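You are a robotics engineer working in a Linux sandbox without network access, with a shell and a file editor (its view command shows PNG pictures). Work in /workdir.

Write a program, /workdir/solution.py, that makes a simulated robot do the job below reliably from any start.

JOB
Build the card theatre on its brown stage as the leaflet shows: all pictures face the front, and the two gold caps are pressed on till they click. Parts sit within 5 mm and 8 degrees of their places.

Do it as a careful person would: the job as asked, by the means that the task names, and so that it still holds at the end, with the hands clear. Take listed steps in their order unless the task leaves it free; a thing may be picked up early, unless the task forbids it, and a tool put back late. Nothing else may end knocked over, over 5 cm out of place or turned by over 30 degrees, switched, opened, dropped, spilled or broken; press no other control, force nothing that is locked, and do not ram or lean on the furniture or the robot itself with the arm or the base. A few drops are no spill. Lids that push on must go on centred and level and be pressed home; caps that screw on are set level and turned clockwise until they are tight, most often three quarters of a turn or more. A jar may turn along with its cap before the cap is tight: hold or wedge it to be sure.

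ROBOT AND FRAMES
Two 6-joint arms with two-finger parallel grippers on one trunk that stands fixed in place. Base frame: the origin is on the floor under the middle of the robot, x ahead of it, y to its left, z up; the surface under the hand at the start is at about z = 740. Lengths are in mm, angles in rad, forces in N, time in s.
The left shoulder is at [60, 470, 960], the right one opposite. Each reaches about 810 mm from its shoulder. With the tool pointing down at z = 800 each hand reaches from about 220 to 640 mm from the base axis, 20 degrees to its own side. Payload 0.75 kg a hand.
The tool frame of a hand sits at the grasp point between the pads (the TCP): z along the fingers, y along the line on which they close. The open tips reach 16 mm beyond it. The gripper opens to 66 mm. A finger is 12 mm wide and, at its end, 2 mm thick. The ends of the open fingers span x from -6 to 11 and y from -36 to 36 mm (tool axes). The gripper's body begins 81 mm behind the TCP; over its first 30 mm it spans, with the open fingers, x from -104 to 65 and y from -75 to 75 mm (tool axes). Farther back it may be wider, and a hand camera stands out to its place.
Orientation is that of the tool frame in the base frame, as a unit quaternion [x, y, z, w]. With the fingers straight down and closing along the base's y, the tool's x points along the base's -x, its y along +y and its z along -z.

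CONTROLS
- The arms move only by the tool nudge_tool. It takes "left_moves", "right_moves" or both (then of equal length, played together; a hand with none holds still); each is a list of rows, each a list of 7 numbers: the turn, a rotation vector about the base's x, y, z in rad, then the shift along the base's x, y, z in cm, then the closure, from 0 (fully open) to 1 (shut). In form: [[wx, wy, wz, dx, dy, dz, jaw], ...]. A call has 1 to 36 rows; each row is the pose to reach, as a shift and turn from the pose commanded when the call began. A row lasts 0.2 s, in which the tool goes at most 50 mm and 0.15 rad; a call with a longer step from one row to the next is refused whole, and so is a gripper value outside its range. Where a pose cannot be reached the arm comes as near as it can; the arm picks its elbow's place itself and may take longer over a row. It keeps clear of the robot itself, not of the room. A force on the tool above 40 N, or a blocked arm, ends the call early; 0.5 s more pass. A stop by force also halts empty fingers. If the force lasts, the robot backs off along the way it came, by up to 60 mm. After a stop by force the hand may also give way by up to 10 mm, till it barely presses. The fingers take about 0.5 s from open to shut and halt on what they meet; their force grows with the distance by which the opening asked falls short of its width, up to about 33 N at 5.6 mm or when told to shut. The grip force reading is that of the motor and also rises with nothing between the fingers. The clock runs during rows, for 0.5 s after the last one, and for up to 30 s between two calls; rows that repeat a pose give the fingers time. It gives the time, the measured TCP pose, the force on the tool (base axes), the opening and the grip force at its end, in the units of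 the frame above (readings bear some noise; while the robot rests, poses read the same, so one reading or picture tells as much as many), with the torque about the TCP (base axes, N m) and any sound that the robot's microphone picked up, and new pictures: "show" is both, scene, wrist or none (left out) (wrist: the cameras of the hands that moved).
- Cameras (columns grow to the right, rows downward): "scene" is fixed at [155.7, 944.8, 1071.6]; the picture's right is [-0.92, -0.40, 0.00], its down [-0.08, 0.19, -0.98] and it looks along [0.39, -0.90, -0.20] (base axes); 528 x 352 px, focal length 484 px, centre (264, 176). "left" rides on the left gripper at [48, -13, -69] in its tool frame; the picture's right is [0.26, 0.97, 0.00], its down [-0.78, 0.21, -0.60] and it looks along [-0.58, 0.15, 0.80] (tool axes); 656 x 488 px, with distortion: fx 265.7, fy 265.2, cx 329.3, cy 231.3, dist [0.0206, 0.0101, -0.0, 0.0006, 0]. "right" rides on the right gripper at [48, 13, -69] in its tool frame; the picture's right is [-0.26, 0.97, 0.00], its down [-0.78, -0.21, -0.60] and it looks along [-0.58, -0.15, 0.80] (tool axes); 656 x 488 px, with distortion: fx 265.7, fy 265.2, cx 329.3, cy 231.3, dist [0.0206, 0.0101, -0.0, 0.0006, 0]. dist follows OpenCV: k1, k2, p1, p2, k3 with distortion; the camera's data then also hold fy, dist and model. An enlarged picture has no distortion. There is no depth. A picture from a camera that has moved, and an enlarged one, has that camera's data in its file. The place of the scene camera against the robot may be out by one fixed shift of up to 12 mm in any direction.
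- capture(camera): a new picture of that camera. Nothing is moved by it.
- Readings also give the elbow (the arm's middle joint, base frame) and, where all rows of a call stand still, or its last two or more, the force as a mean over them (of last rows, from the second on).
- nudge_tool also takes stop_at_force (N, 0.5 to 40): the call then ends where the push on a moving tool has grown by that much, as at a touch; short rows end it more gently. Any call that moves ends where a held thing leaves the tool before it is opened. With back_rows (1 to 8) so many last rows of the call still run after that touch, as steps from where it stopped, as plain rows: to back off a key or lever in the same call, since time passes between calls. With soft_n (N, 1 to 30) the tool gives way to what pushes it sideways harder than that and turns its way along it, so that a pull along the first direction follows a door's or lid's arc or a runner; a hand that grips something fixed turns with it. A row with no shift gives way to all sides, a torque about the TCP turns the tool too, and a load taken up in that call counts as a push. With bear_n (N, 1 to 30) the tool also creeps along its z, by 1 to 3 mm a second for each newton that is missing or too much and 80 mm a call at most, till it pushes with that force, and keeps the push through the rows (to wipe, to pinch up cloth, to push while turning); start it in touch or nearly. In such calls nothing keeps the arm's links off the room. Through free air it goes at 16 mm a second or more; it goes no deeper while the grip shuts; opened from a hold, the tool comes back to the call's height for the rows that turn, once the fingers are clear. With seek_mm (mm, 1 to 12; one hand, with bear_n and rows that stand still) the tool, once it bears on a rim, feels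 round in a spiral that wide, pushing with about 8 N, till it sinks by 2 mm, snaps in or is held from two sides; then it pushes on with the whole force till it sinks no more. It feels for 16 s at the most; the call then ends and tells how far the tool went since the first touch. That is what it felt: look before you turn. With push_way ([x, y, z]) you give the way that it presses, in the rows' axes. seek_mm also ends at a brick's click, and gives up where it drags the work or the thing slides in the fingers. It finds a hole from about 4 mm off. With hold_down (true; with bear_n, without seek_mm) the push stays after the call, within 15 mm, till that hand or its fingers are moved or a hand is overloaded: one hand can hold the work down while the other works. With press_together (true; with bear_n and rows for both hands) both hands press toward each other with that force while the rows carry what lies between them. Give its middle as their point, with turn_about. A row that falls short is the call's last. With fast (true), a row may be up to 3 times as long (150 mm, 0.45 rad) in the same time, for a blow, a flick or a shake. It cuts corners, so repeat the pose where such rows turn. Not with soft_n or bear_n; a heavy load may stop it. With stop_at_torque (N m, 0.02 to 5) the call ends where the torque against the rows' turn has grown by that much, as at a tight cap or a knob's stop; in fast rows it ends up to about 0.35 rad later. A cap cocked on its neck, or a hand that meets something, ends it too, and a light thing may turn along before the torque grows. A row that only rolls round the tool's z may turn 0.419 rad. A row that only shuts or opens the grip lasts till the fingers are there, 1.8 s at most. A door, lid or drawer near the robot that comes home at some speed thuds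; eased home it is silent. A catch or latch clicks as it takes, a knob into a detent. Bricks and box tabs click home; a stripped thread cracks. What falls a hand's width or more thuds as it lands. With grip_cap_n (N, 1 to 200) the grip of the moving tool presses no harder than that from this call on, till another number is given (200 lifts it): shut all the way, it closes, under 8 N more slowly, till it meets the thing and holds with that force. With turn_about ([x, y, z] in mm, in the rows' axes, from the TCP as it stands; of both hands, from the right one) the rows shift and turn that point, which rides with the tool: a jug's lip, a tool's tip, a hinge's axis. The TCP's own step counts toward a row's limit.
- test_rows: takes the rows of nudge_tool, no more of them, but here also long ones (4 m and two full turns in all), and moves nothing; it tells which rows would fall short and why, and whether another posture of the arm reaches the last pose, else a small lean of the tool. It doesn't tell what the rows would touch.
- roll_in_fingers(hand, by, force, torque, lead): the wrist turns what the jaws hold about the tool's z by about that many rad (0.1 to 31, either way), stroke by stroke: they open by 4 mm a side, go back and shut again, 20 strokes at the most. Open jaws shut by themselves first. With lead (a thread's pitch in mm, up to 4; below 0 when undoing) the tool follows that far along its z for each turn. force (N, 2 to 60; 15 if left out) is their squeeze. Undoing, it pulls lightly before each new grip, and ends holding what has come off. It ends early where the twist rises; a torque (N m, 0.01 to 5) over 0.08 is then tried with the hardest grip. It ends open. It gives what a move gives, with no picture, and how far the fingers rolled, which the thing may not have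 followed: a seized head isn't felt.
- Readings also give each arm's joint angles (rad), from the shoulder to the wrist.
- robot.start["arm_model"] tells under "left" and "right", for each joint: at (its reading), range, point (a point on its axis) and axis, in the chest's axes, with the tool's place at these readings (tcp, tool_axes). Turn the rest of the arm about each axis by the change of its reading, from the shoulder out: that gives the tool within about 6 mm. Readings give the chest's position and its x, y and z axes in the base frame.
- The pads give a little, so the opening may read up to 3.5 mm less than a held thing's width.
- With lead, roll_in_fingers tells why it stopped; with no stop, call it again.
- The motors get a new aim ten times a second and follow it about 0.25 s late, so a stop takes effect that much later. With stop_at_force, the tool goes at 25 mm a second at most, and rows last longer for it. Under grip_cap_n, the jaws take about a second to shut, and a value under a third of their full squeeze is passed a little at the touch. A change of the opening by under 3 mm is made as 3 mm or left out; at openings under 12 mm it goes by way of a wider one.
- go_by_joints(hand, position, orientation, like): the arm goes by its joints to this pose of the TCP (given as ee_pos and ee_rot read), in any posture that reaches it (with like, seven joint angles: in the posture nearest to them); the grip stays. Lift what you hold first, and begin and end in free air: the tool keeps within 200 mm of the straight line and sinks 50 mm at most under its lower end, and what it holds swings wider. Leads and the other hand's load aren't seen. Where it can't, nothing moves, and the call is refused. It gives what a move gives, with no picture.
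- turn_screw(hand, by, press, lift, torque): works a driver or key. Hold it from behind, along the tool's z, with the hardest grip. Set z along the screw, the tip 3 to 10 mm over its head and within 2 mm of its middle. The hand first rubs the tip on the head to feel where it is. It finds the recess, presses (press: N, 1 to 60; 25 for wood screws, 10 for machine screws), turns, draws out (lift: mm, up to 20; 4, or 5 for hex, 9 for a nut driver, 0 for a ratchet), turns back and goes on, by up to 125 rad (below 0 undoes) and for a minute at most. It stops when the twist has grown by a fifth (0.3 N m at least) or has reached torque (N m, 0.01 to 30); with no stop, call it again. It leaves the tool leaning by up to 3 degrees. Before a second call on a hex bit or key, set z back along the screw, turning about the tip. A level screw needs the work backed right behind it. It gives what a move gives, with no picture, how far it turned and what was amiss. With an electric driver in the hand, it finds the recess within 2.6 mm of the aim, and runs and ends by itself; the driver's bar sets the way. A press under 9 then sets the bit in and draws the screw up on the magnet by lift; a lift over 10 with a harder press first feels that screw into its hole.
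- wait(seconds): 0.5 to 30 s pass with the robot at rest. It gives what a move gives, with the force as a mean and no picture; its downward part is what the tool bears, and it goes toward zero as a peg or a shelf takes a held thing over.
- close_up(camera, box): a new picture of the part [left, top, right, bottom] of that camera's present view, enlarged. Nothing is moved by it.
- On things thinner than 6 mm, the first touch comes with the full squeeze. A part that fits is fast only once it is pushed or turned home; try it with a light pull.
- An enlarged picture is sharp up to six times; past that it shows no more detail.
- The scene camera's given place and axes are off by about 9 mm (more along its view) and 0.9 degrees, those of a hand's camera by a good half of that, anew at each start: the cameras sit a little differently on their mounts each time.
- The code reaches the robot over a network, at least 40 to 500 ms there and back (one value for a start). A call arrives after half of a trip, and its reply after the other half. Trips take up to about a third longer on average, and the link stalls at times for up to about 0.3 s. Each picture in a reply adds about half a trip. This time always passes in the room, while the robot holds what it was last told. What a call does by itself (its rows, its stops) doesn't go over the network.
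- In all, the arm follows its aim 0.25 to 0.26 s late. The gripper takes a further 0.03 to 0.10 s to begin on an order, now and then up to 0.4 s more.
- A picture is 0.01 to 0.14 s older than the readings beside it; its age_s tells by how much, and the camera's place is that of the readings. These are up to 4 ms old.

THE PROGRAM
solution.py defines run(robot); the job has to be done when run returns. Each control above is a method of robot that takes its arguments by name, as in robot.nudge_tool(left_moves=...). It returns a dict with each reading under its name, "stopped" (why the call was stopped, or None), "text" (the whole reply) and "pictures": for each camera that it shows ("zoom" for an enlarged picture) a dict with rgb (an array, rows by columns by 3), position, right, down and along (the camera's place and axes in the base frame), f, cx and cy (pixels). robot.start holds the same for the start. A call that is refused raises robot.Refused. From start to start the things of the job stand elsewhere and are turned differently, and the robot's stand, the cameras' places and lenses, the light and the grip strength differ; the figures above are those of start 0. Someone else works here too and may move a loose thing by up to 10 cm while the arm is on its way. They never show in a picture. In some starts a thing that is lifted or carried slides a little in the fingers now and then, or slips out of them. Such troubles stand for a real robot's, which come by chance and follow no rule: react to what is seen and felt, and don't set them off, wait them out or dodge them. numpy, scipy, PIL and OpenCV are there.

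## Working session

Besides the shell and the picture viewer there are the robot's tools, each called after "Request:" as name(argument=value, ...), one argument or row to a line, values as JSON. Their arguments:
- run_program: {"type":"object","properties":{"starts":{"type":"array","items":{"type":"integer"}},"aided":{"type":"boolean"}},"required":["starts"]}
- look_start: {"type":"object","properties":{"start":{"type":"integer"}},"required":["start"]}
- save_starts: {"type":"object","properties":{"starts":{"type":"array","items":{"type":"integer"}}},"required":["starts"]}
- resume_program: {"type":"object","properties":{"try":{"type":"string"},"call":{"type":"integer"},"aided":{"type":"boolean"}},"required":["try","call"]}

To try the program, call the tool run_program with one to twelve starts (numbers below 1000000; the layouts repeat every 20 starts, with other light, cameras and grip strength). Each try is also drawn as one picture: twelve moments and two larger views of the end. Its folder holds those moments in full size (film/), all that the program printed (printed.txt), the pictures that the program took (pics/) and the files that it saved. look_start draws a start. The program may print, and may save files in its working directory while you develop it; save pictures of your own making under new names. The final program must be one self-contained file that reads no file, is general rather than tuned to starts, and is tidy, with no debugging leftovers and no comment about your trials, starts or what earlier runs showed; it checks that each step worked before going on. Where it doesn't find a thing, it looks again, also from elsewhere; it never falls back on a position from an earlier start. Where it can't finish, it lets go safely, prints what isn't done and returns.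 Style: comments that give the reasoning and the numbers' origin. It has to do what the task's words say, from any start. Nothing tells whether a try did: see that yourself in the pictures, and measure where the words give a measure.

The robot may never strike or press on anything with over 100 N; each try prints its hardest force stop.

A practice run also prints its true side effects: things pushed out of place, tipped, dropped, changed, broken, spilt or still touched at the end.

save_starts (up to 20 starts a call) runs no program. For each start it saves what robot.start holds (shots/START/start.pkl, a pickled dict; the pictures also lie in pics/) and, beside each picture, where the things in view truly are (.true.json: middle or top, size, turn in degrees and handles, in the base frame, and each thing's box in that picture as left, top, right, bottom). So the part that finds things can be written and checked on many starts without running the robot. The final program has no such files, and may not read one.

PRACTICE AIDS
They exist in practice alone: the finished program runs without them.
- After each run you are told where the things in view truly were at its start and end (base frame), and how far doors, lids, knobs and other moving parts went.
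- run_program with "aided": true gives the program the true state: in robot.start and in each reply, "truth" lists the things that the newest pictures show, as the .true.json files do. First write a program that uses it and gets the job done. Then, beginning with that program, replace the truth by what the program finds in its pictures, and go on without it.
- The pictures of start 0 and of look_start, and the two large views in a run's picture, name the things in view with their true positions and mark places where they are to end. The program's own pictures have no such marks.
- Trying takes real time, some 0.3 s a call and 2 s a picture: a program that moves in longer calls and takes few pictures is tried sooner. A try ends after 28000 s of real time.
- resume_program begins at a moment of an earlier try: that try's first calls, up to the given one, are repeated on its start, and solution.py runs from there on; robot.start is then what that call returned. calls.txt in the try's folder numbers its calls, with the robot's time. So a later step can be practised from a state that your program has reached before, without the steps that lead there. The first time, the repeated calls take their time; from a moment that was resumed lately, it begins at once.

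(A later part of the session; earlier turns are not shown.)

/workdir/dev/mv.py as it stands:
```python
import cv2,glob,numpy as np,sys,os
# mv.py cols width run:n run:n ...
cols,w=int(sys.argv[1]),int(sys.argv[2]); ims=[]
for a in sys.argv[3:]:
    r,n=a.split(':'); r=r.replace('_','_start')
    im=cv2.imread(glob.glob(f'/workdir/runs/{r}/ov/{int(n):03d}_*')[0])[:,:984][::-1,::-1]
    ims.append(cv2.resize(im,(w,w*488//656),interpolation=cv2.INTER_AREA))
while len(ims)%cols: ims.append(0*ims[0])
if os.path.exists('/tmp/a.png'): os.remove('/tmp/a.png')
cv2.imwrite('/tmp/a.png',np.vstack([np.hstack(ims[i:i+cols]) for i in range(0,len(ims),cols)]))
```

```bash
cd /workdir && cat dev/dbg.py dev/trace.py dev/e20.py dev/e21.py; grep -n "==\|SETBACK" runs/068_start3032/log.txt | cut -c1-160
```

```text
# ---- dev hooks
import pickle, time, os, traceback, sys
np.set_printoptions(precision=1,suppress=True,linewidth=200)
_LAST=[]; _N=[0]; _T0=time.time(); _CALLS=[0]; _F=[None]; _NOW=[0]; _TRUTH=[None]
def log(*a):
    if _F[0] is None: _F[0]=open('log.txt','a')
    print(*a,file=_F[0],flush=True)
def hook(cls,name):
    def deco(f):
        orig=getattr(cls,name)
        setattr(cls,name,lambda self,*a,**k: f(orig,self,*a,**k))
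    return deco
@hook(Fit,'__init__')
def _(o,self,sights,*a,**k):
    del _SE[:]; o(self,sights,*a,**k); _LAST.append(self); del _LAST[:-20]
    self.searches=[(s,c) for s,(_,c,_) in zip(_SE[-len(sights):],sights) if s.count]
_SE=[]
@hook(Search,'__init__')
def _(o,self,*a): o(self,*a); _SE.append(self)
def rotvec(m): return Rotation.from_matrix(m).as_rotvec()
def S6(s): return s*[1,1,1,1/DEG,1/DEG,1/DEG]
def overlay(fit,name):
    ims=[]
    for s,cam in fit.searches:
        view=s.view; sc=2; px=max(1,view.f[0]/500); gap,w=s.misfit(inv(cam)@fit.pose,px); s.hit=(abs(gap)<.9*px)&(w>.1)
        im=cv2.resize(view.rgb[:,:,::-1].astype(np.uint8),None,fx=sc,fy=sc,interpolation=cv2.INTER_CUBIC)
        at=view.project(apply(inv(cam)@fit.pose,s.edges.point))
        for p,h in zip(at,s.hit): cv2.circle(im,tuple((((np.clip(p,-99,2000)+.5)*sc-.5)*16).astype(int)),24,(255,255,0) if h else (255,0,255),-1,cv2.LINE_AA,4)
        ims.append(cv2.resize(im,(984,732),interpolation=cv2.INTER_AREA))
    if ims:
        os.makedirs('ov',exist_ok=True); _N[0]+=1; cv2.imwrite(f'ov/{_N[0]:03d}_{name.replace(" ","_")}.jpg',np.hstack(ims)); return f'#{_N[0]}'
@hook(Scene,'locate')
def _(o,self,hand,view,start=None):
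    before=hand.tool; del _LAST[:]; ok=o(self,hand,view,start)
    if not _LAST: log('      loc',hand.side[0],'none'); return ok
    f=max(_LAST,key=lambda f:f.found*f.share)
    log('      loc',hand.side[0],'OK' if ok else 'FAIL',f'f{view.f[0]:.0f} n{len(_LAST)} {f.found} {f.share:.2f}',S6(step_between(before,hand.tool)),'' if ok and f.share>.7 or f.expected<60 else overlay(f,'loc'))
    return ok
_EV=[0]
@hook(Scene,'best_fit')
def _(o,self,*a):
    f=o(self,*a); f.ev=0; _LAST.append(f); return f
@hook(Scene,'search_rack')
def _(o,self,card,rack,view):
    del _LAST[:]; o(self,card,rack,view)
    if _LAST and (card.pose is not None or _LAST[-1].share>.55): f=_LAST[-1]; log('      rack',card.name,'FOUND' if card.pose is not None else 'no',f'{f.ev:.2f} {f.found} {f.share:.2f}',f.pose[:3,3],rotvec(f.pose[:3,:3])/DEG)
def rd(h): r=h.reply; return f"c{_CALLS[0]} t{r['t']:.0f} gap {h.gap} F {r[h.side+'_wrist_force']}"
def fs(f): return f"{f.found} {f.share:.2f}"
@hook(Scene,'fit_held')
def _(o,self,hand,views):
    T=hand.tool@hand.grip; f=o(self,hand,views); pinch=hand.tool@pose(PINCH); part=hand.load
    rel=inv(pinch)@f.pose@inv(T)@pinch
    log('   held',overlay(f,part.name),fs(f),'chg',S6(step_between(np.eye(4),rel)),'off',part.off_mouth(f.pose).ravel(),'rot',S6(step_between(part.goal,f.pose))[3:],rd(hand)); return f
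@hook(Scene,'fit_standing')
def _(o,self,card,T,views):
    f=o(self,card,T,views); log('   stand',card.name,overlay(f,'stand'),fs(f),S6(step_between(T,f.pose))); return f
@hook(Scene,'fit_cap')
def _(o,self,T,views,*a):
    f=o(self,T,views,*a)
    if f.share>.5 or a: log('   cap',overlay(f,'cap'),fs(f),T[:3,3],S6(step_between(T,f.pose))[:3])
    return f
@hook(Scene,'fit_built')
def _(o,self,part,views):
    f=o(self,part,views); log('  BUILT',part.name,overlay(f,'end'),fs(f),S6(step_between(part.goal,f.pose)),f'c{_CALLS[0]}'); return f
@hook(Hand,'steer')
def _(o,self,T,near,tries=8):
    c=_CALLS[0]; ok=o(self,T,near,tries)
    log('     steer',self.side[0],ok,_CALLS[0]-c,self.load.off_mouth(self.tool@self.grip).ravel() if self.load else '',S6(step_between(T,self.tool)),f's{self.stretch(self.tool):.0f}',rd(self)); return ok
@hook(Hand,'open_to')
def _(o,self,gap,*a,**k):
    T=self.tool; r=o(self,gap,*a,**k); log('     jaw',self.side[0],gap,S6(step_between(T,self.tool)),rd(self)); return r
@hook(Scene,'track_stage')
def _(o,self,view):
    o(self,view); log('      stage',[(f.found,round(f.share,2)) for f in _LAST[-2:]],np.round(S6(step_between(np.eye(4),_LAST[-1].pose))[[0,1,5]],2).tolist())
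def desc(h): return f"{h.hand.side[0]} t{np.degrees(np.arccos(-h.grip[2,2])):.0f} ({h.pinch[1]:.0f},{h.pinch[2]:.0f}) a{h.askew/DEG:.0f} L{h.lean/DEG:.0f}"
_plan0=plan
def plan(sc,part,*a,**k):
    hs=_plan0(sc,part,*a,**k); log('==',part.name,' > '.join(map(desc,hs)),f'c{_CALLS[0]} t{_NOW[0]:.0f} real{time.time()-_T0:.0f}'); return hs
@hook(Setback,'__init__')
def _(o,self,*a): o(self,*a); log('SETBACK',*a,f'c{_CALLS[0]}',' < '.join(f.name for f in traceback.extract_stack()[::-1] if f.name not in ('_','<lambda>'))[:90])
class Spy:
    def __init__(self,robot): self._r=robot; self.start=robot.start; self.Refused=robot.Refused
    def __getattr__(self,name):
        def f(**k):
            r=getattr(self._r,name)(**k); _CALLS[0]+=1; _NOW[0]=r.get('t',_NOW[0])
            if r.get('truth'): _TRUTH[0]=r['truth']
            if name not in ('capture','close_up'):
                extra=[l for l in r['text'].split('\n') if l and not l.startswith(('t:','left_','right_','chest','left joints','right joints','stops so far','stopped in row'))]
                if extra or r['stopped']: log('    !!',f'c{_CALLS[0]}',r['t'],r['stopped'],extra)
            return r
        return f
def checkpoint(job,name):
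    r=job.robot; job.robot=None
    for h in job.hands: h.robot=None
    def ser(x):
        return {k:v for k,v in x.__dict__.items() if k not in ('robot','other','calibration','load','lens','hands','parts','reply')}
    pickle.dump(dict(call=_CALLS[0],cal=job.calibration.__dict__,hands=[ser(h) for h in job.hands],loads=[h.load and h.load.name for h in job.hands],
        views=[{k:v for k,v in h.lens.__dict__.items() if k not in ('hand','rgb','blind')} for h in job.hands],job={k:v for k,v in ser(job).items() if isinstance(v,(bool,int,float,np.ndarray))},
        parts=[(p.pose,p.built,p.sway) for p in job.parts]),open(f'ck_{_CALLS[0]:04d}_{name.replace(" ","_")}.pkl','wb'))
    job.robot=r
    for h in job.hands: h.robot=r
def restore(robot,path):
    d=pickle.load(open(path,'rb')); now=robot.start
    class R0: start=pickle.load(open('/workdir/shots/0/start.pkl','rb'))
    job=Job(R0); job.robot=robot; job.__dict__.update(d['job']); job.calibration.__dict__.update(d['cal']); _CALLS[0]=d['call']
    for p,x in zip(job.parts,d['parts']): p.pose,p.built,p.sway=x
    for p in job.parts: p.goal=job.stage@p.on_stage
    for h,x,v,l in zip(job.hands,d['hands'],d['views'],d['loads']):
        h.__dict__.update(x); h.robot=robot; h.lens=View.__new__(View); h.lens.__dict__.update(v); h.load=next((p for p in job.parts if p.name==l),None)
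    if now is not None: job.hands[0].rest_a_moment()
    return job
def snap(job,hand,part,tag):
    v=job.picture(hand.other,np.r_[apply(part.goal,part.points),apply(part.above_goal(5,.4),part.points)])
    os.makedirs('ov',exist_ok=True); _N[0]+=1
    cv2.imwrite(f'ov/{_N[0]:03d}_{tag}.jpg',cv2.resize(v.rgb[::-1,::-1,::-1].astype(np.uint8),(984,732))); log('   snap',_N[0],tag)
def go(job,parts,roof=True):
    try:
        for part in parts:
            if part.built: continue
            checkpoint(job,part.name)
            job.persist(job.build,part)
        if roof:
            checkpoint(job,'roof')
            job.persist(job.straighten_roof)
        for h in job.hands: job.stand_aside(h)
        log('DONE')
    except Exception: log(traceback.format_exc()[-700:])
_J=[None,None]
def truth_line(job,hold):
    r=job.robot._r.capture(camera=hold.hand.other.side); out=''
    T=job.calibration.kit_pose()@hold.part.goal
    for t in r.get('truth') or []:
        n=t.get('name','')
        if 'stage' in n or (hold.part.name.replace('left ','').replace('right ','') in n and abs(t['centre'][1]-T[1,3])<40): out+=f" | {n[:5]} {t['centre']} y{t['yaw']} t{t['tilt']}"
    return out.replace('.0','')
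@hook(Job,'slide_in')
def _(o,self,hold):
    _J[:]=self,hold
    try: o(self,hold)
    finally: _J[0]=None
@hook(Arm,'follow')
def _(o,self,*a,**k):
    r=o(self,*a,**k)
    if any(f.name=='draw_out' for f in traceback.extract_stack()): log('       ^',apply(self.tool,PINCH)-self.load.pose[:3,3],f'g{self.gap} s{self.stretch(self.tool):.0f}',np.round(self.reply[self.side+'_wrist_force']).astype(int))
    return r
TRUTH=[False]
@hook(Arm,'send')
def _(o,self,*a,**k):
    r=o(self,*a,**k)
    if _J[0]:
        job,hold=_J
        who=[f.name for f in traceback.extract_stack()[::-1] if f.name not in ('_','<lambda>','follow','move','send')][0]
        if who!='steer': log('       >',who[:6],hold.part.off_mouth(self.tool@self.grip).mean(0) if self.load else apply(self.tool,PINCH)-hold.part.above_goal(0)[:3,3],f'g{self.gap}',np.round(self.reply[self.side+'_wrist_force']).astype(int),truth_line(job,hold) if TRUTH[0] and not self.load and hold.wedged and who!='creep' else '')
    return r
_run0=run
@hook(Job,'persist')
def _(o,self,step,*a):
    if a and isinstance(a[0],Part): checkpoint(self,a[0].name)
    elif step.__name__=='straighten_roof': checkpoint(self,'roof')
    o(self,step,*a)
    if step.__name__=='straighten_roof': log('DONE')
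def run(robot):
    try: _run0(Spy(robot))
    except Exception: log(traceback.format_exc()[-700:])
import glob
@hook(Arm,'send')
def _(o,self,aims,**k):
    r=o(self,aims,**k)
    s=[np.linalg.norm(T[:3,3]-WRIST_TO_TCP*T[:3,2]-self.shoulder) for T in aims+[self.pose]]
    if max(s)>599: log(f'      far: aims {max(s[:-1],default=0):.1f} now {s[-1]:.1f} rows {len(aims)}')
    return r
def run(robot):
    spec=eval(open('/workdir/dev/resume.txt').read()); t=robot.start['t']
    for run_,name,n in spec:
        f=sorted(glob.glob(f'/workdir/runs/{run_}/ck_*{name}*'))[-1]; c=int(os.path.basename(f)[3:7])
        tt=[float(l.split()[1]) for l in open(f'/workdir/runs/{run_}/calls.txt') if l.split()[0]==str(c)][0]
        if abs(tt-t)<3: break
    job=restore(Spy(robot),f); todo=[p for p in job.parts if not p.built]
    go(job,todo[:n],n>len(todo))
38:== right cap r t28 (0,5) a0 L0 c32 t37 real79
59:== left cap l t16 (0,5) a0 L0 c70 t84 real140
61:SETBACK the left cap is no longer where it was c75 take < fetch < build < persist < run < run < <module> < _run_code < _run_module_as_main
66:== left cap l t12 (-0,5) a0 L0 c86 t106 real163
84:== blue waves l t40 (2,22) a0 L8 c115 t143 real211
112:== teal waves r t32 (-12,22) a0 L40 > l t48 (29,25) a0 L25 c152 t202 real291
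154:== boat r t40 (0,55) a0 L40 > l t48 (11,43) a0 L34 c208 t294 real412
195:== frog r t48 (-1,37) a0 L17 c262 t389 real526
224:== duck l t40 (-1,34) a0 L9 c305 t457 real597
252:== left reeds l t24 (6,53) a0 L13 c349 t522 real668
281:== right reeds r t32 (6,59) a0 L20 c392 t586 real736
311:== autumn tree r t48 (-9,76) a0 L23 c436 t650 real797
341:== blossom tree l t48 (9,76) a0 L17 c480 t723 real884
369:== backdrop l t56 (89,120) a25 L16 c516 t782 real961
404:== arch r t56 (-81,115) a21 L0 c559 t861 real1069
439:== right rail r t56 (-3,23) a0 L0 c608 t943 real1184
448:SETBACK the right arm was stopped c617 move < draw_out < take < fetch < build < persist < run < run < <module> < _run_code < _run
456:== right rail r t56 (-3,23) a0 L0 c632 t983 real1221
500:== left rail l t48 (0,22) a0 L0 c686 t1060 real1331
531:== purple bunting l t40 (47,28) a0 L22 c721 t1120 real1418
546:SETBACK the purple bunting has shifted in the fingers c741 review < carry < build < persist < run < run < <module> < _run_code < _run_module_as_main
548:== purple bunting l t40 (46,28) a0 L22 > r t40 (3,16) a0 L22 > l t48 (52,33) a0 L22 c748 t1180 real1474
590:== cream bunting r t32 (-17,24) a0 L22 > l t56 (16,22) a0 L7 c806 t1278 real1585
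634:SETBACK the cream bunting has shifted in the fingers c873 review < slide_in < build < persist < run < run < <module> < _run_code < _run_module_as_ma
636:== cream bunting l t36 (16,21) a0 L15 c880 t1404 real1756
661:SETBACK the cream bunting has shifted in the fingers c906 review < slide_in < build < persist < run < run < <module> < _run_code < _run_module_as_ma
663:== cream bunting l t26 (17,20) a0 L20 c913 t1447 real1825
689:SETBACK the cream bunting has shifted in the fingers c942 review < slide_in < build < persist < run < run < <module> < _run_code < _run_module_as_ma
691:== cream bunting l t14 (18,20) a0 L22 > r t80 (-47,9) a0 L22 > l t48 (18,19) a0 L9 c949 t1495 real1910
697:SETBACK something is in the right hand's way c959 settle_at < pass_over < fetch < build < persist < run < run < <module> < _run_code < _run_
699:== cream bunting l t14 (18,21) a0 L22 > r t72 (-48,9) a0 L12 > l t56 (31,25) a0 L2 c966 t1536 real1958
705:SETBACK something is in the right hand's way c976 settle_at < pass_over < fetch < build < persist < run < run < <module> < _run_code < _run_
707:== cream bunting l t14 (18,21) a0 L22 > r t80 (-47,9) a0 L22 > l t56 (31,25) a0 L2 c983 t1572 real2003
713:SETBACK something is in the right hand's way c993 settle_at < pass_over < fetch < build < persist < run < run < <module> < _run_code < _run_
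```

```bash
cd /workdir && sed -n '439,530p' runs/068_start3032/log.txt | sed -E 's/  */ /g; s/\[ /[/g' | cut -c1-170
```

```text
== right rail r t56 (-3,23) a0 L0 c608 t943 real1184
 loc r FAIL f266 n13 78 0.53 [0. 0. 0. 0. 0. 0.] #104
 stand right rail #105 128 0.95 [0.1 0.4 -0. 0.2 -0.9 0.1]
 jaw r 15.0 [-0.1 0.7 0. 0.3 -0.1 0.1] c613 t956 gap 15.0 F [-4.4, -0.7, 3.0]
 steer r True 0 [0.2 1.9 -0.1 0.2 0.1 0.2] s556 c614 t960 gap 15.0 F [-9.7, -1.7, 2.4]
 steer r True 0 [0.4 -0.1 0.4 0.2 0.1 -0.1] s560 c615 t961 gap 15.0 F [-7.2, -0.2, 3.3]
 jaw r 0 [0.7 -0.2 -0.2 -0.1 -0.1 -0.2] c616 t962 gap 1.2 F [-5.5, -1.3, 3.6]
 !! c617 964.5 stopped in row 5 (right hand): the held thing left the tool; the commanded pose is now the measured one []
 ^ [-0.7 -3.3 33.4] g0.0 s557 [-6 -1 1]
SETBACK the right arm was stopped c617 move < draw_out < take < fetch < build < persist < run < run < <module> < _run_code < _run
 jaw l 66.0 [0.3 0.1 0.4 0.1 -0.2 -0.1] c620 t968 gap 66.0 F [0.8, -0.1, -0.6]
 jaw r 15.0 [0.2 0.3 0.4 0.1 -0.2 0.1] c624 t972 gap 15.0 F [2.0, -0.1, -0.9]
 loc l OK f266 n1 441 0.77 [-0.3 -0.3 0.1 -0. -0.1 0.1] 
 rack right rail no 0.00 33 0.75 [110. 297.6 3.7] [-0.1 -4.7 0. ]
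 loc r OK f266 n1 405 0.76 [-0.5 -0.2 0.1 -0.1 0.1 0. ] 
 stand right rail #106 105 1.00 [0.2 -0. 0.5 -0.1 0.3 -0.1]
 rack right rail FOUND 0.00 105 1.00 [0.2 -271.4 4.6] [-0.1 2.5 -0.2]
== right rail r t56 (-3,23) a0 L0 c632 t983 real1221
 loc r FAIL f266 n13 109 0.52 [0. 0. 0. 0. 0. 0.] #107
 stand right rail #108 122 0.86 [-0.3 -0.4 0.2 0.3 -0.2 0.4]
 jaw r 15.0 [0.8 -0. 0.4 -0. -0.2 0. ] c637 t996 gap 15.0 F [-2.3, 0.3, 2.5]
 steer r True 0 [-0. 0.4 0.6 -0.1 -0.1 -0. ] s554 c638 t1000 gap 15.0 F [-9.8, -0.9, 3.9]
 steer r False 4 [-1.6 0.6 -0.1 0.3 0.1 0.2] s559 c643 t1006 gap 15.0 F [-11.2, -0.6, 4.4]
 jaw r 0 [1.2 -0.9 0.3 -0.2 -0. -0.2] c644 t1007 gap 1.5 F [-7.6, -0.2, 1.9]
 ^ [-0.5 -4. 33.7] g1.5 s556 [15 3 -8]
 jaw l 66.0 [0.8 0.2 -0.1 0. -0. -0.1] c649 t1022 gap 66.0 F [-10.2, 5.7, -3.7]
 loc l OK f266 n1 231 0.84 [0.3 -0.6 0.1 -0.1 0. 0.1] 
 stage [(np.int64(150), np.float64(0.84)), (np.int64(76), np.float64(0.81))] [0.6, 0.76, -0.08]
 stand backdrop #109 161 0.72 [-0. -0.1 -0.1 0. -2.2 -0.2]
 stand arch #110 210 0.82 [-0.1 -0.4 -0. -0. 0. 0.2]
 loc l OK f992 n1 182 0.80 [-0.1 -0.3 0.1 -0.1 0. -0.1] 
 held #111 220 0.97 chg [0.1 -0.3 -1. 0.7 0.5 -0.1] off [1.3 4.1 21.6 -0.4 4.2 22.8] rot [-0.6 0.6 -0.8] c653 t1025 gap 1.2 F [-2.8, -3.7, 1.6]
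 steer r True 0 [-0.4 0.2 15.6 -0.6 0.2 16.1] [0.3 0.7 -0.1 -0.2 0.2 -0.1] s582 c654 t1027 gap 1.2 F [12.9, 14.0, -0.6]
 loc l OK f962 n1 164 0.77 [0.2 0.1 0. -0. -0. 0. ] 
 loc r OK f266 n1 114 0.96 [0.2 -0. 0.2 -0. 0. 0. ] 
 held #112 222 0.98 chg [0.3 -0. -0. 0. -0. 0. ] off [-0.1 -0.4 9.1 -0.2 -0.4 9.3] rot [-0.1 0.1 -0. ] c658 t1029 gap 1.2 F [9.1, 9.2, -1.1]
 steer r True 1 [-1.2 -0.5 4.4 -0.8 -0.5 4.2] [-0.5 0.8 1.3 0.1 -0.1 0.2] s578 c659 t1032 gap 1.2 F [2.3, 2.2, 2.9]
 > lower [1.2 -0.3 -4.9] g1.2 [-2 -1 3] 
 steer r False 3 [-0.6 3. -11.3 -0.6 3. -12.2] [2.8 0.4 4.7 0.3 -0.4 -0. ] s578 c663 t1036 gap 1.2 F [-8.6, -11.1, 2.9]
 loc l OK f936 n1 149 0.73 [-0. 0.2 0.1 0. -0. -0.1] 
 loc r FAIL f266 n1 22 0.37 [0. 0. 0. 0. 0. 0.] 
 held #113 166 0.98 chg [0.1 0.5 -2.1 -1.6 4. 1.4] off [-2.7 -0.5 -14.8 -1.3 -0.2 -6.7] rot [2.3 3.7 0.6] c666 t1038 gap 1.2 F [-8.6, -10.7, 3.6]
 steer r True 1 [-2.9 -0.7 -12.3 -1.8 -0.4 -3.9] [-0.1 0.3 -0.3 0.1 0.2 -0.1] s579 c667 t1040 gap 1.2 F [-0.2, -0.1, -5.1]
 loc l OK f266 n1 227 0.84 [-0.1 0.1 -0.3 0.1 0. 0.2] 
 stand backdrop #114 158 0.82 [-0.3 -0.5 -0.1 -0.1 -0.4 0.2]
 stand arch #115 166 0.76 [-0. -0.4 -0. 0.1 0. 0.2]
 > go_str [-1.8 0.4 -5.9] g1.2 [-11 -11 1] 
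 steer r False 4 [-2.8 1. -12.8 -0.7 1.3 -5.1] [1.1 -0.3 -1.3 0.1 -0.2 0.3] s581 c674 t1049 gap 1.2 F [-0.2, 0.6, 2.1]
 > creep [-2. 0.6 -10.5] g1.2 [-9 -12 1] 
 > creep [-2. 1.4 -11. ] g1.2 [0 1 4] 
 > creep [-1.8 2. -12.8] g1.2 [-5 -8 5] 
 > creep [-2.4 2.5 -14.8] g1.2 [2 2 4] 
 loc l OK f988 n1 127 0.77 [-0.2 0.1 0.3 -0.1 0. -0.2] 
 loc r FAIL f266 n1 0 0.00 [0. 0. 0. 0. 0. 0.] 
 held #116 164 0.96 chg [-0.4 -0. -0.5 0. -2.9 0. ] off [-3. 3.4 -14.6 -1.6 3.4 -14.3] rot [2.6 0.1 0.6] c681 t1054 gap 1.2 F [2.4, 1.0, 4.2]
 > relax [-1.9 3.7 -14. ] g1.2 [-8 -9 1] 
 > open_t [3.2 1.2 7.3] g15.2 [-3 -4 0] 
 jaw r 15.0 [-0. 0.4 0. 0.2 0. 0. ] c683 t1057 gap 15.2 F [-3.1, -4.2, 0.5]
 > go_str [3.5 1.1 22.9] g15.2 [1 0 -4] 
 loc l OK f1005 n1 122 0.71 [-0. 0.1 0.1 0. -0. -0. ] 
 BUILT right rail #117 205 0.98 [2.1 0.3 1.2 4.4 -0.3 0.3] c686
== left rail l t48 (0,22) a0 L0 c686 t1060 real1331
 loc l FAIL f266 n13 84 0.46 [0. 0. 0. 0. 0. 0.] #118
 stand left rail #119 115 0.85 [-1. 2. 0.5 -0. -0.7 -0.1]
 jaw l 15.0 [-0.5 -0.2 -0.3 -0.1 -0. -0.1] c691 t1071 gap 15.0 F [1.4, 0.7, 2.7]
 steer l True 0 [0.2 -1.3 0.9 -0.2 -0.2 -0. ] s552 c692 t1075 gap 15.0 F [-9.2, 0.8, 2.9]
 steer l True 1 [0.2 -0. -0.9 -0. -0. 0.1] s557 c694 t1077 gap 15.0 F [1.9, 0.4, 2.1]
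 jaw l 0 [0.3 0.2 -0.3 -0.1 0.2 0.3] c695 t1078 gap 1.5 F [4.0, 0.2, 2.9]
 ^ [0.2 1.2 31.8] g1.5 s554 [12 -2 -6]
 jaw r 66.0 [0.8 1.4 0.6 0.1 -0.5 0.2] c701 t1099 gap 66.0 F [-8.6, -6.0, -1.7]
 loc r OK f266 n1 191 0.82 [0.2 -0.3 -0.3 0. -0.1 -0.1] 
 stage [(np.int64(4), np.float64(0.14)), (np.int64(1), np.float64(0.03))] [0.11, -1.1, 3.96]
 stand backdrop #120 199 0.93 [-0.7 0.7 0.1 -0. 1.9 0.3]
 stand arch #121 161 0.93 [-0.2 0.6 -0. 0. 1.1 -0.1]
 loc r OK f868 n13 284 0.68 [0.3 0.1 0.5 0. 0. 0.1] #122
 held #123 226 0.86 chg [0.9 -0.3 0.5 0.5 0.3 -0.3] off [-1.4 4.6 21. -2.5 4.6 20.3] rot [-0.5 0.3 -0.5] c705 t1103 gap 1.5 F [-0.9, -0.3, 2.8]
 steer l True 0 [1.5 -0.2 15.8 2.2 -0.2 16.1] [0.1 1.8 -0.1 -0.1 -0.1 0.3] s562 c706 t1105 gap 1.5 F [-10.1, 8.9, -0.3]
 loc r OK f847 n13 196 0.65 [-0.3 -0.7 -0.4 -0.1 -0. -0. ] #124
 loc l FAIL f266 n1 56 0.82 [0. 0. 0. 0. 0. 0.] #125
 held #126 256 0.93 chg [0.1 -0.4 0.1 0.5 -0.3 0.1] off [-0.4 0.2 4.9 -0.9 0.2 5.6] rot [-0.3 -0.3 -0.2] c710 t1108 gap 1.5 F [-1.0, 1.5, 2.1]
 steer l True 1 [-0.6 0.7 2.2 -1.4 0.7 1.8] [-0.6 -1. -0.9 0.1 0.2 -0.3] s562 c711 t1111 gap 1.5 F [-11.4, 10.2, -0.1]
 > lower [0.8 -0.3 -6.5] g1.5 [3 -3 3] 
 steer l True 1 [-0.4 -1.2 -15.5 -0.2 -1.2 -15.5] [1.2 -0.4 1. 0.2 0. 0.1] s560 c713 t1113 gap 1.5 F [2.3, -1.8, 2.6]
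 loc r OK f808 n1 162 0.74 [-0.4 0.3 0.1 -0. 0.1 0. ] 
 loc l FAIL f266 n1 14 0.50 [0. 0. 0. 0. 0. 0.] 
 held #127 205 0.95 chg [-0.2 0.2 -0.1 -0.1 -0.1 0.1] off [0.2 -1.8 -18.6 -0.2 -1.8 -18. ] rot [0.2 -0.3 -0.2] c716 t1114 gap 1.5 F [5.4, -5.2, 3.1]
 > relax [-0.5 -2.7 -17.6] g1.5 [0 1 1] 
 > open_t [2.5 0.4 4.7] g15.5 [-2 2 1] 
 jaw l 15.0 [0.3 0.4 0.5 0.1 -0.1 0.1] c718 t1117 gap 15.5 F [-2.2, 2.2, 0.7]
 > go_str [1.9 1.4 20.3] g15.5 [0 1 -5] 
 loc r OK f876 n1 207 0.72 [0.4 0.2 -0.1 0.2 0. -0. ] 
 BUILT left rail #128 251 0.95 [5.8 -0.8 0.3 -5.3 -0.2 -0.3] c721
```

```bash
cd /workdir && sed -n '548,662p' runs/068_start3032/log.txt | grep -v " loc " | sed -E 's/  */ /g; s/\[ /[/g' | cut -c1-170
```

```text
== purple bunting l t40 (46,28) a0 L22 > r t40 (3,16) a0 L22 > l t48 (52,33) a0 L22 c748 t1180 real1474
 jaw r 66.0 [0.6 0.7 0.7 0. -0.1 -0.1] c752 t1195 gap 66.0 F [-0.7, -5.8, -0.3]
 stage [(np.int64(450), np.float64(0.95)), (np.int64(120), np.float64(0.94))] [1.07, 1.08, -0.12]
 held #134 617 0.98 chg [0. 0.2 1.3 0.1 -0.1 0.2] off [-259.5 -34.3 1.5 -259.3 -34.3 1. ] rot [0.2 0.3 0.1] c756 t1198 gap 1.2 F [0.0, -0.3, 2.5]
 steer r True 0 [0.1 -0.4 0.3 -0.1 -0.2 0. ] s477 c757 t1202 gap 21.0 F [1.0, -0.2, 3.5]
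 steer r True 0 [0.6 0.3 0.5 0.1 -0.5 0.3] s487 c758 t1205 gap 21.0 F [-5.7, -6.7, 0.2]
 jaw r 0 [0.2 0.2 0. -0. 0.1 -0.1] c759 t1206 gap 1.5 F [-4.5, -6.4, -0.1]
 jaw l 21.0 [-0.1 -0.3 0.1 -0.1 0.2 0.1] c760 t1207 gap 21.2 F [-1.6, 0.9, 2.1]
 jaw l 66.0 [1. -0.5 -0.2 -0. -0.3 0.2] c766 t1219 gap 66.0 F [-2.1, 5.3, -2.8]
 stage [(np.int64(500), np.float64(0.95)), (np.int64(141), np.float64(0.95))] [1.01, 1.2, -0.09]
 held #135 482 0.96 chg [-0.4 -0.7 -0. -0.3 0. -0.5] off [-256.8 -34.8 9.6 -254.3 -34.8 7.9] rot [0.6 -0. 0.9] c770 t1222 gap 1.5 F [0.4, 0.9, -3.9]
 steer l True 0 [-0.3 0.3 0.1 -0.2 0. 0.2] s437 c771 t1227 gap 21.0 F [-6.9, 4.4, 0.3]
 steer l True 1 [-0.2 -0.1 -0.8 0. -0. -0.3] s446 c773 t1230 gap 21.0 F [-7.0, 4.9, 0.6]
 jaw l 0 [0.5 -0.6 0.8 -0.3 -0.2 0. ] c774 t1231 gap 1.2 F [-3.9, 2.3, 1.5]
 jaw r 21.0 [0.9 -0.2 0.4 -0. -0.3 -0.2] c775 t1232 gap 21.5 F [5.6, 4.9, -3.5]
 jaw r 66.0 [0.5 0.8 0.8 -0. -0.3 0.2] c780 t1250 gap 66.0 F [-4.3, -7.1, 0.0]
 stage [(0, 0.0), (0, 0.0)] [0.04, -1.05, 4.0]
 stand backdrop #137 114 0.96 [-0.2 0.8 0.3 0. 2.6 0.1]
 stand arch #138 431 1.00 [-0.5 0.2 -0.3 -0. 2.7 0. ]
 held #139 520 0.97 chg [0.1 -0.6 -1.2 -0.2 0. 0.2] off [0.8 2.4 50.6 1. 2.4 50.3] rot [0.1 -29.2 0. ] c784 t1253 gap 1.2 F [-6.8, 2.5, 0.6]
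 steer l True 0 [0.1 -0.6 33.2 -0.3 -0.6 33.5] [0.1 -0.5 1.2 -0.1 0.1 -0.2] s590 c785 t1255 gap 1.2 F [-18.1, 7.2, -1.5]
 held #140 599 0.97 chg [-0. -0.2 0.2 0.1 -0.1 -0.1] off [-0.1 -0.3 7.2 -0.7 -0.3 7. ] rot [-0. -22.1 -0.2] c789 t1258 gap 1.2 F [-17.1, 6.7, -0.7]
 steer l True 5 [0.5 0. 3. 0.6 0. 3.1] [0.5 0. 0. -0. -0.2 0. ] s596 c794 t1265 gap 1.2 F [16.2, -6.6, -0.5]
 > lower [0.5 -0.2 -6.2] g1.2 [16 -6 4] 
 steer l True 3 [1. -0.6 -4.7 1.3 -0.6 -4.5] [0.9 -0.5 0.8 -0.1 -0.3 0.1] s595 c798 t1270 gap 1.2 F [6.3, -3.7, 1.7]
 held #141 561 0.96 chg [-0.5 0.2 0.4 0.1 -0.1 0.2] off [1.1 -0.9 -4.7 1. -0.9 -4.3] rot [-0.2 -22.2 -0. ] c801 t1272 gap 1.2 F [6.2, -3.2, 0.8]
 > relax [1.8 -1. -6. ] g1.2 [16 -7 1] 
 > open_t [-1.7 50.2 22.6] g15.2 [13 -5 0] 
 jaw l 15.0 [-0.8 0.2 -2.8 0.1 0.3 0. ] c803 t1275 gap 15.2 F [13.1, -4.6, 0.3]
 > go_str [-1.7 50.1 45.6] g15.2 [19 -7 0] 
 BUILT purple bunting #142 642 0.97 [-1. -1. -1.2 -0. 0. -0.1] c806
== cream bunting r t32 (-17,24) a0 L22 > l t56 (16,22) a0 L7 c806 t1278 real1585
 stand cream bunting #143 243 0.81 [3.7 1. 0.7 0.2 -6.8 0.2]
 jaw r 15.0 [-0.4 -0.5 -1.8 -0.2 0.1 0.1] c811 t1290 gap 14.8 F [-1.6, -1.3, 2.0]
 steer r True 0 [0.6 -0.1 1.4 0.1 -0.1 0.1] s588 c812 t1292 gap 14.8 F [-13.1, -2.1, 1.1]
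 steer r False 4 [0.8 1.1 3.8 0. -0.3 0.2] s596 c817 t1300 gap 14.8 F [3.5, 0.0, -3.3]
 jaw r 0 [-1. 0.4 0.4 0.1 0.2 0.2] c818 t1300 gap 1.2 F [-0.4, -0.5, -0.5]
 ^ [-2.6 -15. 37.5] g1.2 s596 [15 4 -5]
 ^ [-2.2 -16.1 45.5] g1.2 s595 [18 5 -4]
 jaw l 66.0 [0.6 -1.1 0.5 -0.3 -0.4 0.1] c826 t1325 gap 66.0 F [-0.6, 5.0, -0.5]
 stage [(np.int64(541), np.float64(0.87)), (np.int64(150), np.float64(0.86))] [0.99, 1.13, -0.01]
 held #144 487 0.77 chg [-0.8 0.7 0.1 -0.6 -0.2 0.3] off [-211.2 -32.2 1.3 -209.4 -32.1 0.3] rot [0.4 0.8 0.7] c830 t1328 gap 1.2 F [-0.3, -0.3, 2.5]
 steer l True 0 [0.7 1.5 -0.7 0.2 -0.1 -0.2] s427 c831 t1334 gap 21.0 F [1.4, -1.2, 3.3]
 steer l True 1 [0.5 -0.8 -0. -0.2 -0.1 0.1] s443 c833 t1338 gap 21.0 F [7.4, -6.3, -2.2]
 jaw l 0 [-0.6 0.6 -0. 0.1 0.1 -0.2] c834 t1339 gap 1.5 F [2.6, -2.2, -0.7]
 jaw r 21.0 [0.2 -1.2 -1. -0.4 -0.2 0.2] c835 t1340 gap 21.2 F [-3.9, -5.2, -0.9]
 jaw r 66.0 [1.5 1.4 1.8 0.5 -0.5 -0.1] c840 t1356 gap 66.0 F [-2.4, -3.1, -0.1]
 stage [(np.int64(285), np.float64(0.77)), (np.int64(76), np.float64(0.78))] [0.71, 0.98, -0.06]
 stand backdrop #145 129 0.92 [-0.1 0.4 0. 0.1 0. 0.1]
 stand arch #146 478 0.98 [-0.3 0.3 -0. 0. -0.3 -0. ]
 held #147 422 0.87 chg [-0.4 -0.9 -0.5 0.6 -0.3 -0.5] off [1. 0.3 50.5 1. 0.3 51.8] rot [-0.5 -12.4 0. ] c844 t1360 gap 1.5 F [-9.9, 4.5, -0.3]
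 steer l True 2 [0.9 -0.8 31.2 1.2 -0.8 31.5] [0.9 -0.8 -0.7 -0.1 -0.3 0.1] s589 c847 t1365 gap 1.5 F [19.8, -9.0, -0.8]
 held #148 408 0.85 chg [0. 0.2 0.3 -0.2 -2.9 -0. ] off [3.9 -0.4 13.1 4.5 0. 24. ] rot [-4. -7.7 0.5] c851 t1368 gap 1.5 F [-13.7, 6.4, 3.6]
 steer l False 10 [1.6 -0. 6.3 2.2 -0. 6.1] [1.8 -0. 3.2 0.1 -0.1 0.2] s595 c861 t1382 gap 1.5 F [-17.0, 7.9, 0.6]
 > lower [1.1 -2.4 1. ] g1.5 [-7 3 4] 
 > creep [1.2 -1.1 -0.7] g1.5 [18 -8 1] 
 > creep [-0.3 -0.9 -4.7] g1.5 [8 -4 3] 
 steer l True 0 [-0.7 -0.9 -5.5 0.1 -0.9 -3.8] [-0.3 -0.8 0.6 -0.6 0.3 0.3] s592 c864 t1388 gap 1.5 F [7.8, -3.5, 2.9]
 held #149 391 0.87 chg [-1.6 -0.1 -0.4 -0. -16.3 -0.1] off [1.4 -3.7 -21.5 -3.9 2.9 23.3] rot [-16.8 -7.6 -0.8] c867 t1389 gap 1.5 F [7.6, -2.6, 4.4]
 > go_str [-1.5 -1. 27.7] g1.5 [16 -7 -1] 
 stand backdrop #150 132 0.96 [0.1 -0.3 0. 0.1 -2. 0.1]
 stand arch #151 486 0.97 [0.1 -0.3 -0. 0. -3. -0. ]
 held #152 416 0.82 chg [0.2 -0.3 -0.5 0.1 -0.3 -0.1] off [7.2 -4. 5.9 -1.8 3. 50.9] rot [-17.1 -11.5 -1.6] c873 t1396 gap 1.5 F [8.5, -4.1, -1.7]
SETBACK the cream bunting has shifted in the fingers c873 review < slide_in < build < persist < run < run < <module> < _run_code < _run_module_as_ma
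 jaw r 66.0 [0. -0. 0.1 0. -0. 0. ] c879 t1404 gap 66.0 F [0.1, -0.6, -0.7]
== cream bunting l t36 (16,21) a0 L15 c880 t1404 real1756
 jaw r 66.0 [-0.9 -1. -0.2 -0.1 0. 0. ] c883 t1413 gap 66.0 F [5.3, 7.2, -0.2]
 stage [(np.int64(33), np.float64(0.31)), (np.int64(24), np.float64(0.22))] [0.74, -1.35, 3.65]
 stand backdrop #153 128 0.93 [0.2 -0.3 0. 0.1 -2.3 0.1]
 stand arch #154 485 0.96 [0.1 -0.3 -0. 0. -3. -0.1]
 held #155 415 0.87 chg [1.2 0.3 1. 0.2 4.8 0.1] off [0.9 0.6 37. 4.9 1.2 24.6] rot [4.7 -19. 0.7] c887 t1417 gap 1.5 F [-1.2, -1.5, 2.1]
 steer l True 0 [0.7 0.6 31.4 1. 0.6 30.9] [0.8 0.5 -0.8 0.2 0.2 0.1] s589 c888 t1419 gap 1.5 F [-4.3, 2.4, 0.6]
 held #157 391 0.83 chg [-0.8 0.1 -0. -0.3 -2.6 -0.1] off [2.2 -0.2 14.3 2.4 0.1 23.6] rot [-3.4 -12.9 0.4] c892 t1422 gap 1.5 F [-13.5, 8.1, 2.0]
 steer l True 4 [0.1 -0.1 3.3 0.4 -0.1 3.3] [0.2 -0.1 0.3 -0. 0. 0.1] s592 c896 t1428 gap 1.5 F [-12.3, 6.3, -0.8]
 > lower [0.6 -0.2 -4.8] g1.5 [4 -3 3] 
 steer l True 0 [0.5 -0.2 -5.3 0.6 -0.2 -4.3] [0.5 -0.1 0.5 -0.4 -0.3 0. ] s589 c897 t1430 gap 1.5 F [4.4, -2.9, 3.4]
 held #158 399 0.84 chg [-1. -0.1 -0.6 0.3 -12.3 -0. ] off [3.7 -1.6 -17.2 -5. 2.2 16.1] rot [-12.7 -13.8 -1.7] c900 t1431 gap 1.5 F [4.6, -3.6, 3.4]
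 > go_str [-2.4 1.6 15.9] g1.5 [-2 1 -4] 
 stand backdrop #159 134 0.88 [0.2 -0.4 0.1 0.1 -2.4 0.1]
 stand arch #160 484 0.97 [0.1 -0.1 0.1 0. -3. -0. ]
 held #162 410 0.84 chg [0.2 -0.2 -0.7 0.1 0. -0.1] off [2. -0.1 2.6 -7.1 3.4 34. ] rot [-12. -14.7 -1.8] c906 t1438 gap 1.5 F [-0.6, 0.2, -3.3]
SETBACK the cream bunting has shifted in the fingers c906 review < slide_in < build < persist < run < run < <module> < _run_code < _run_module_as_ma
 jaw r 66.0 [-0.1 0.2 0.2 0. -0. 0. ] c912 t1446 gap 66.0 F [-1.0, -0.8, -2.3]
```

```bash
cd /workdir && python3 dev/mv.py 2 800 068_3032:147 068_3032:148 068_3032:149 068_3032:128
```

```text
(no output)
```

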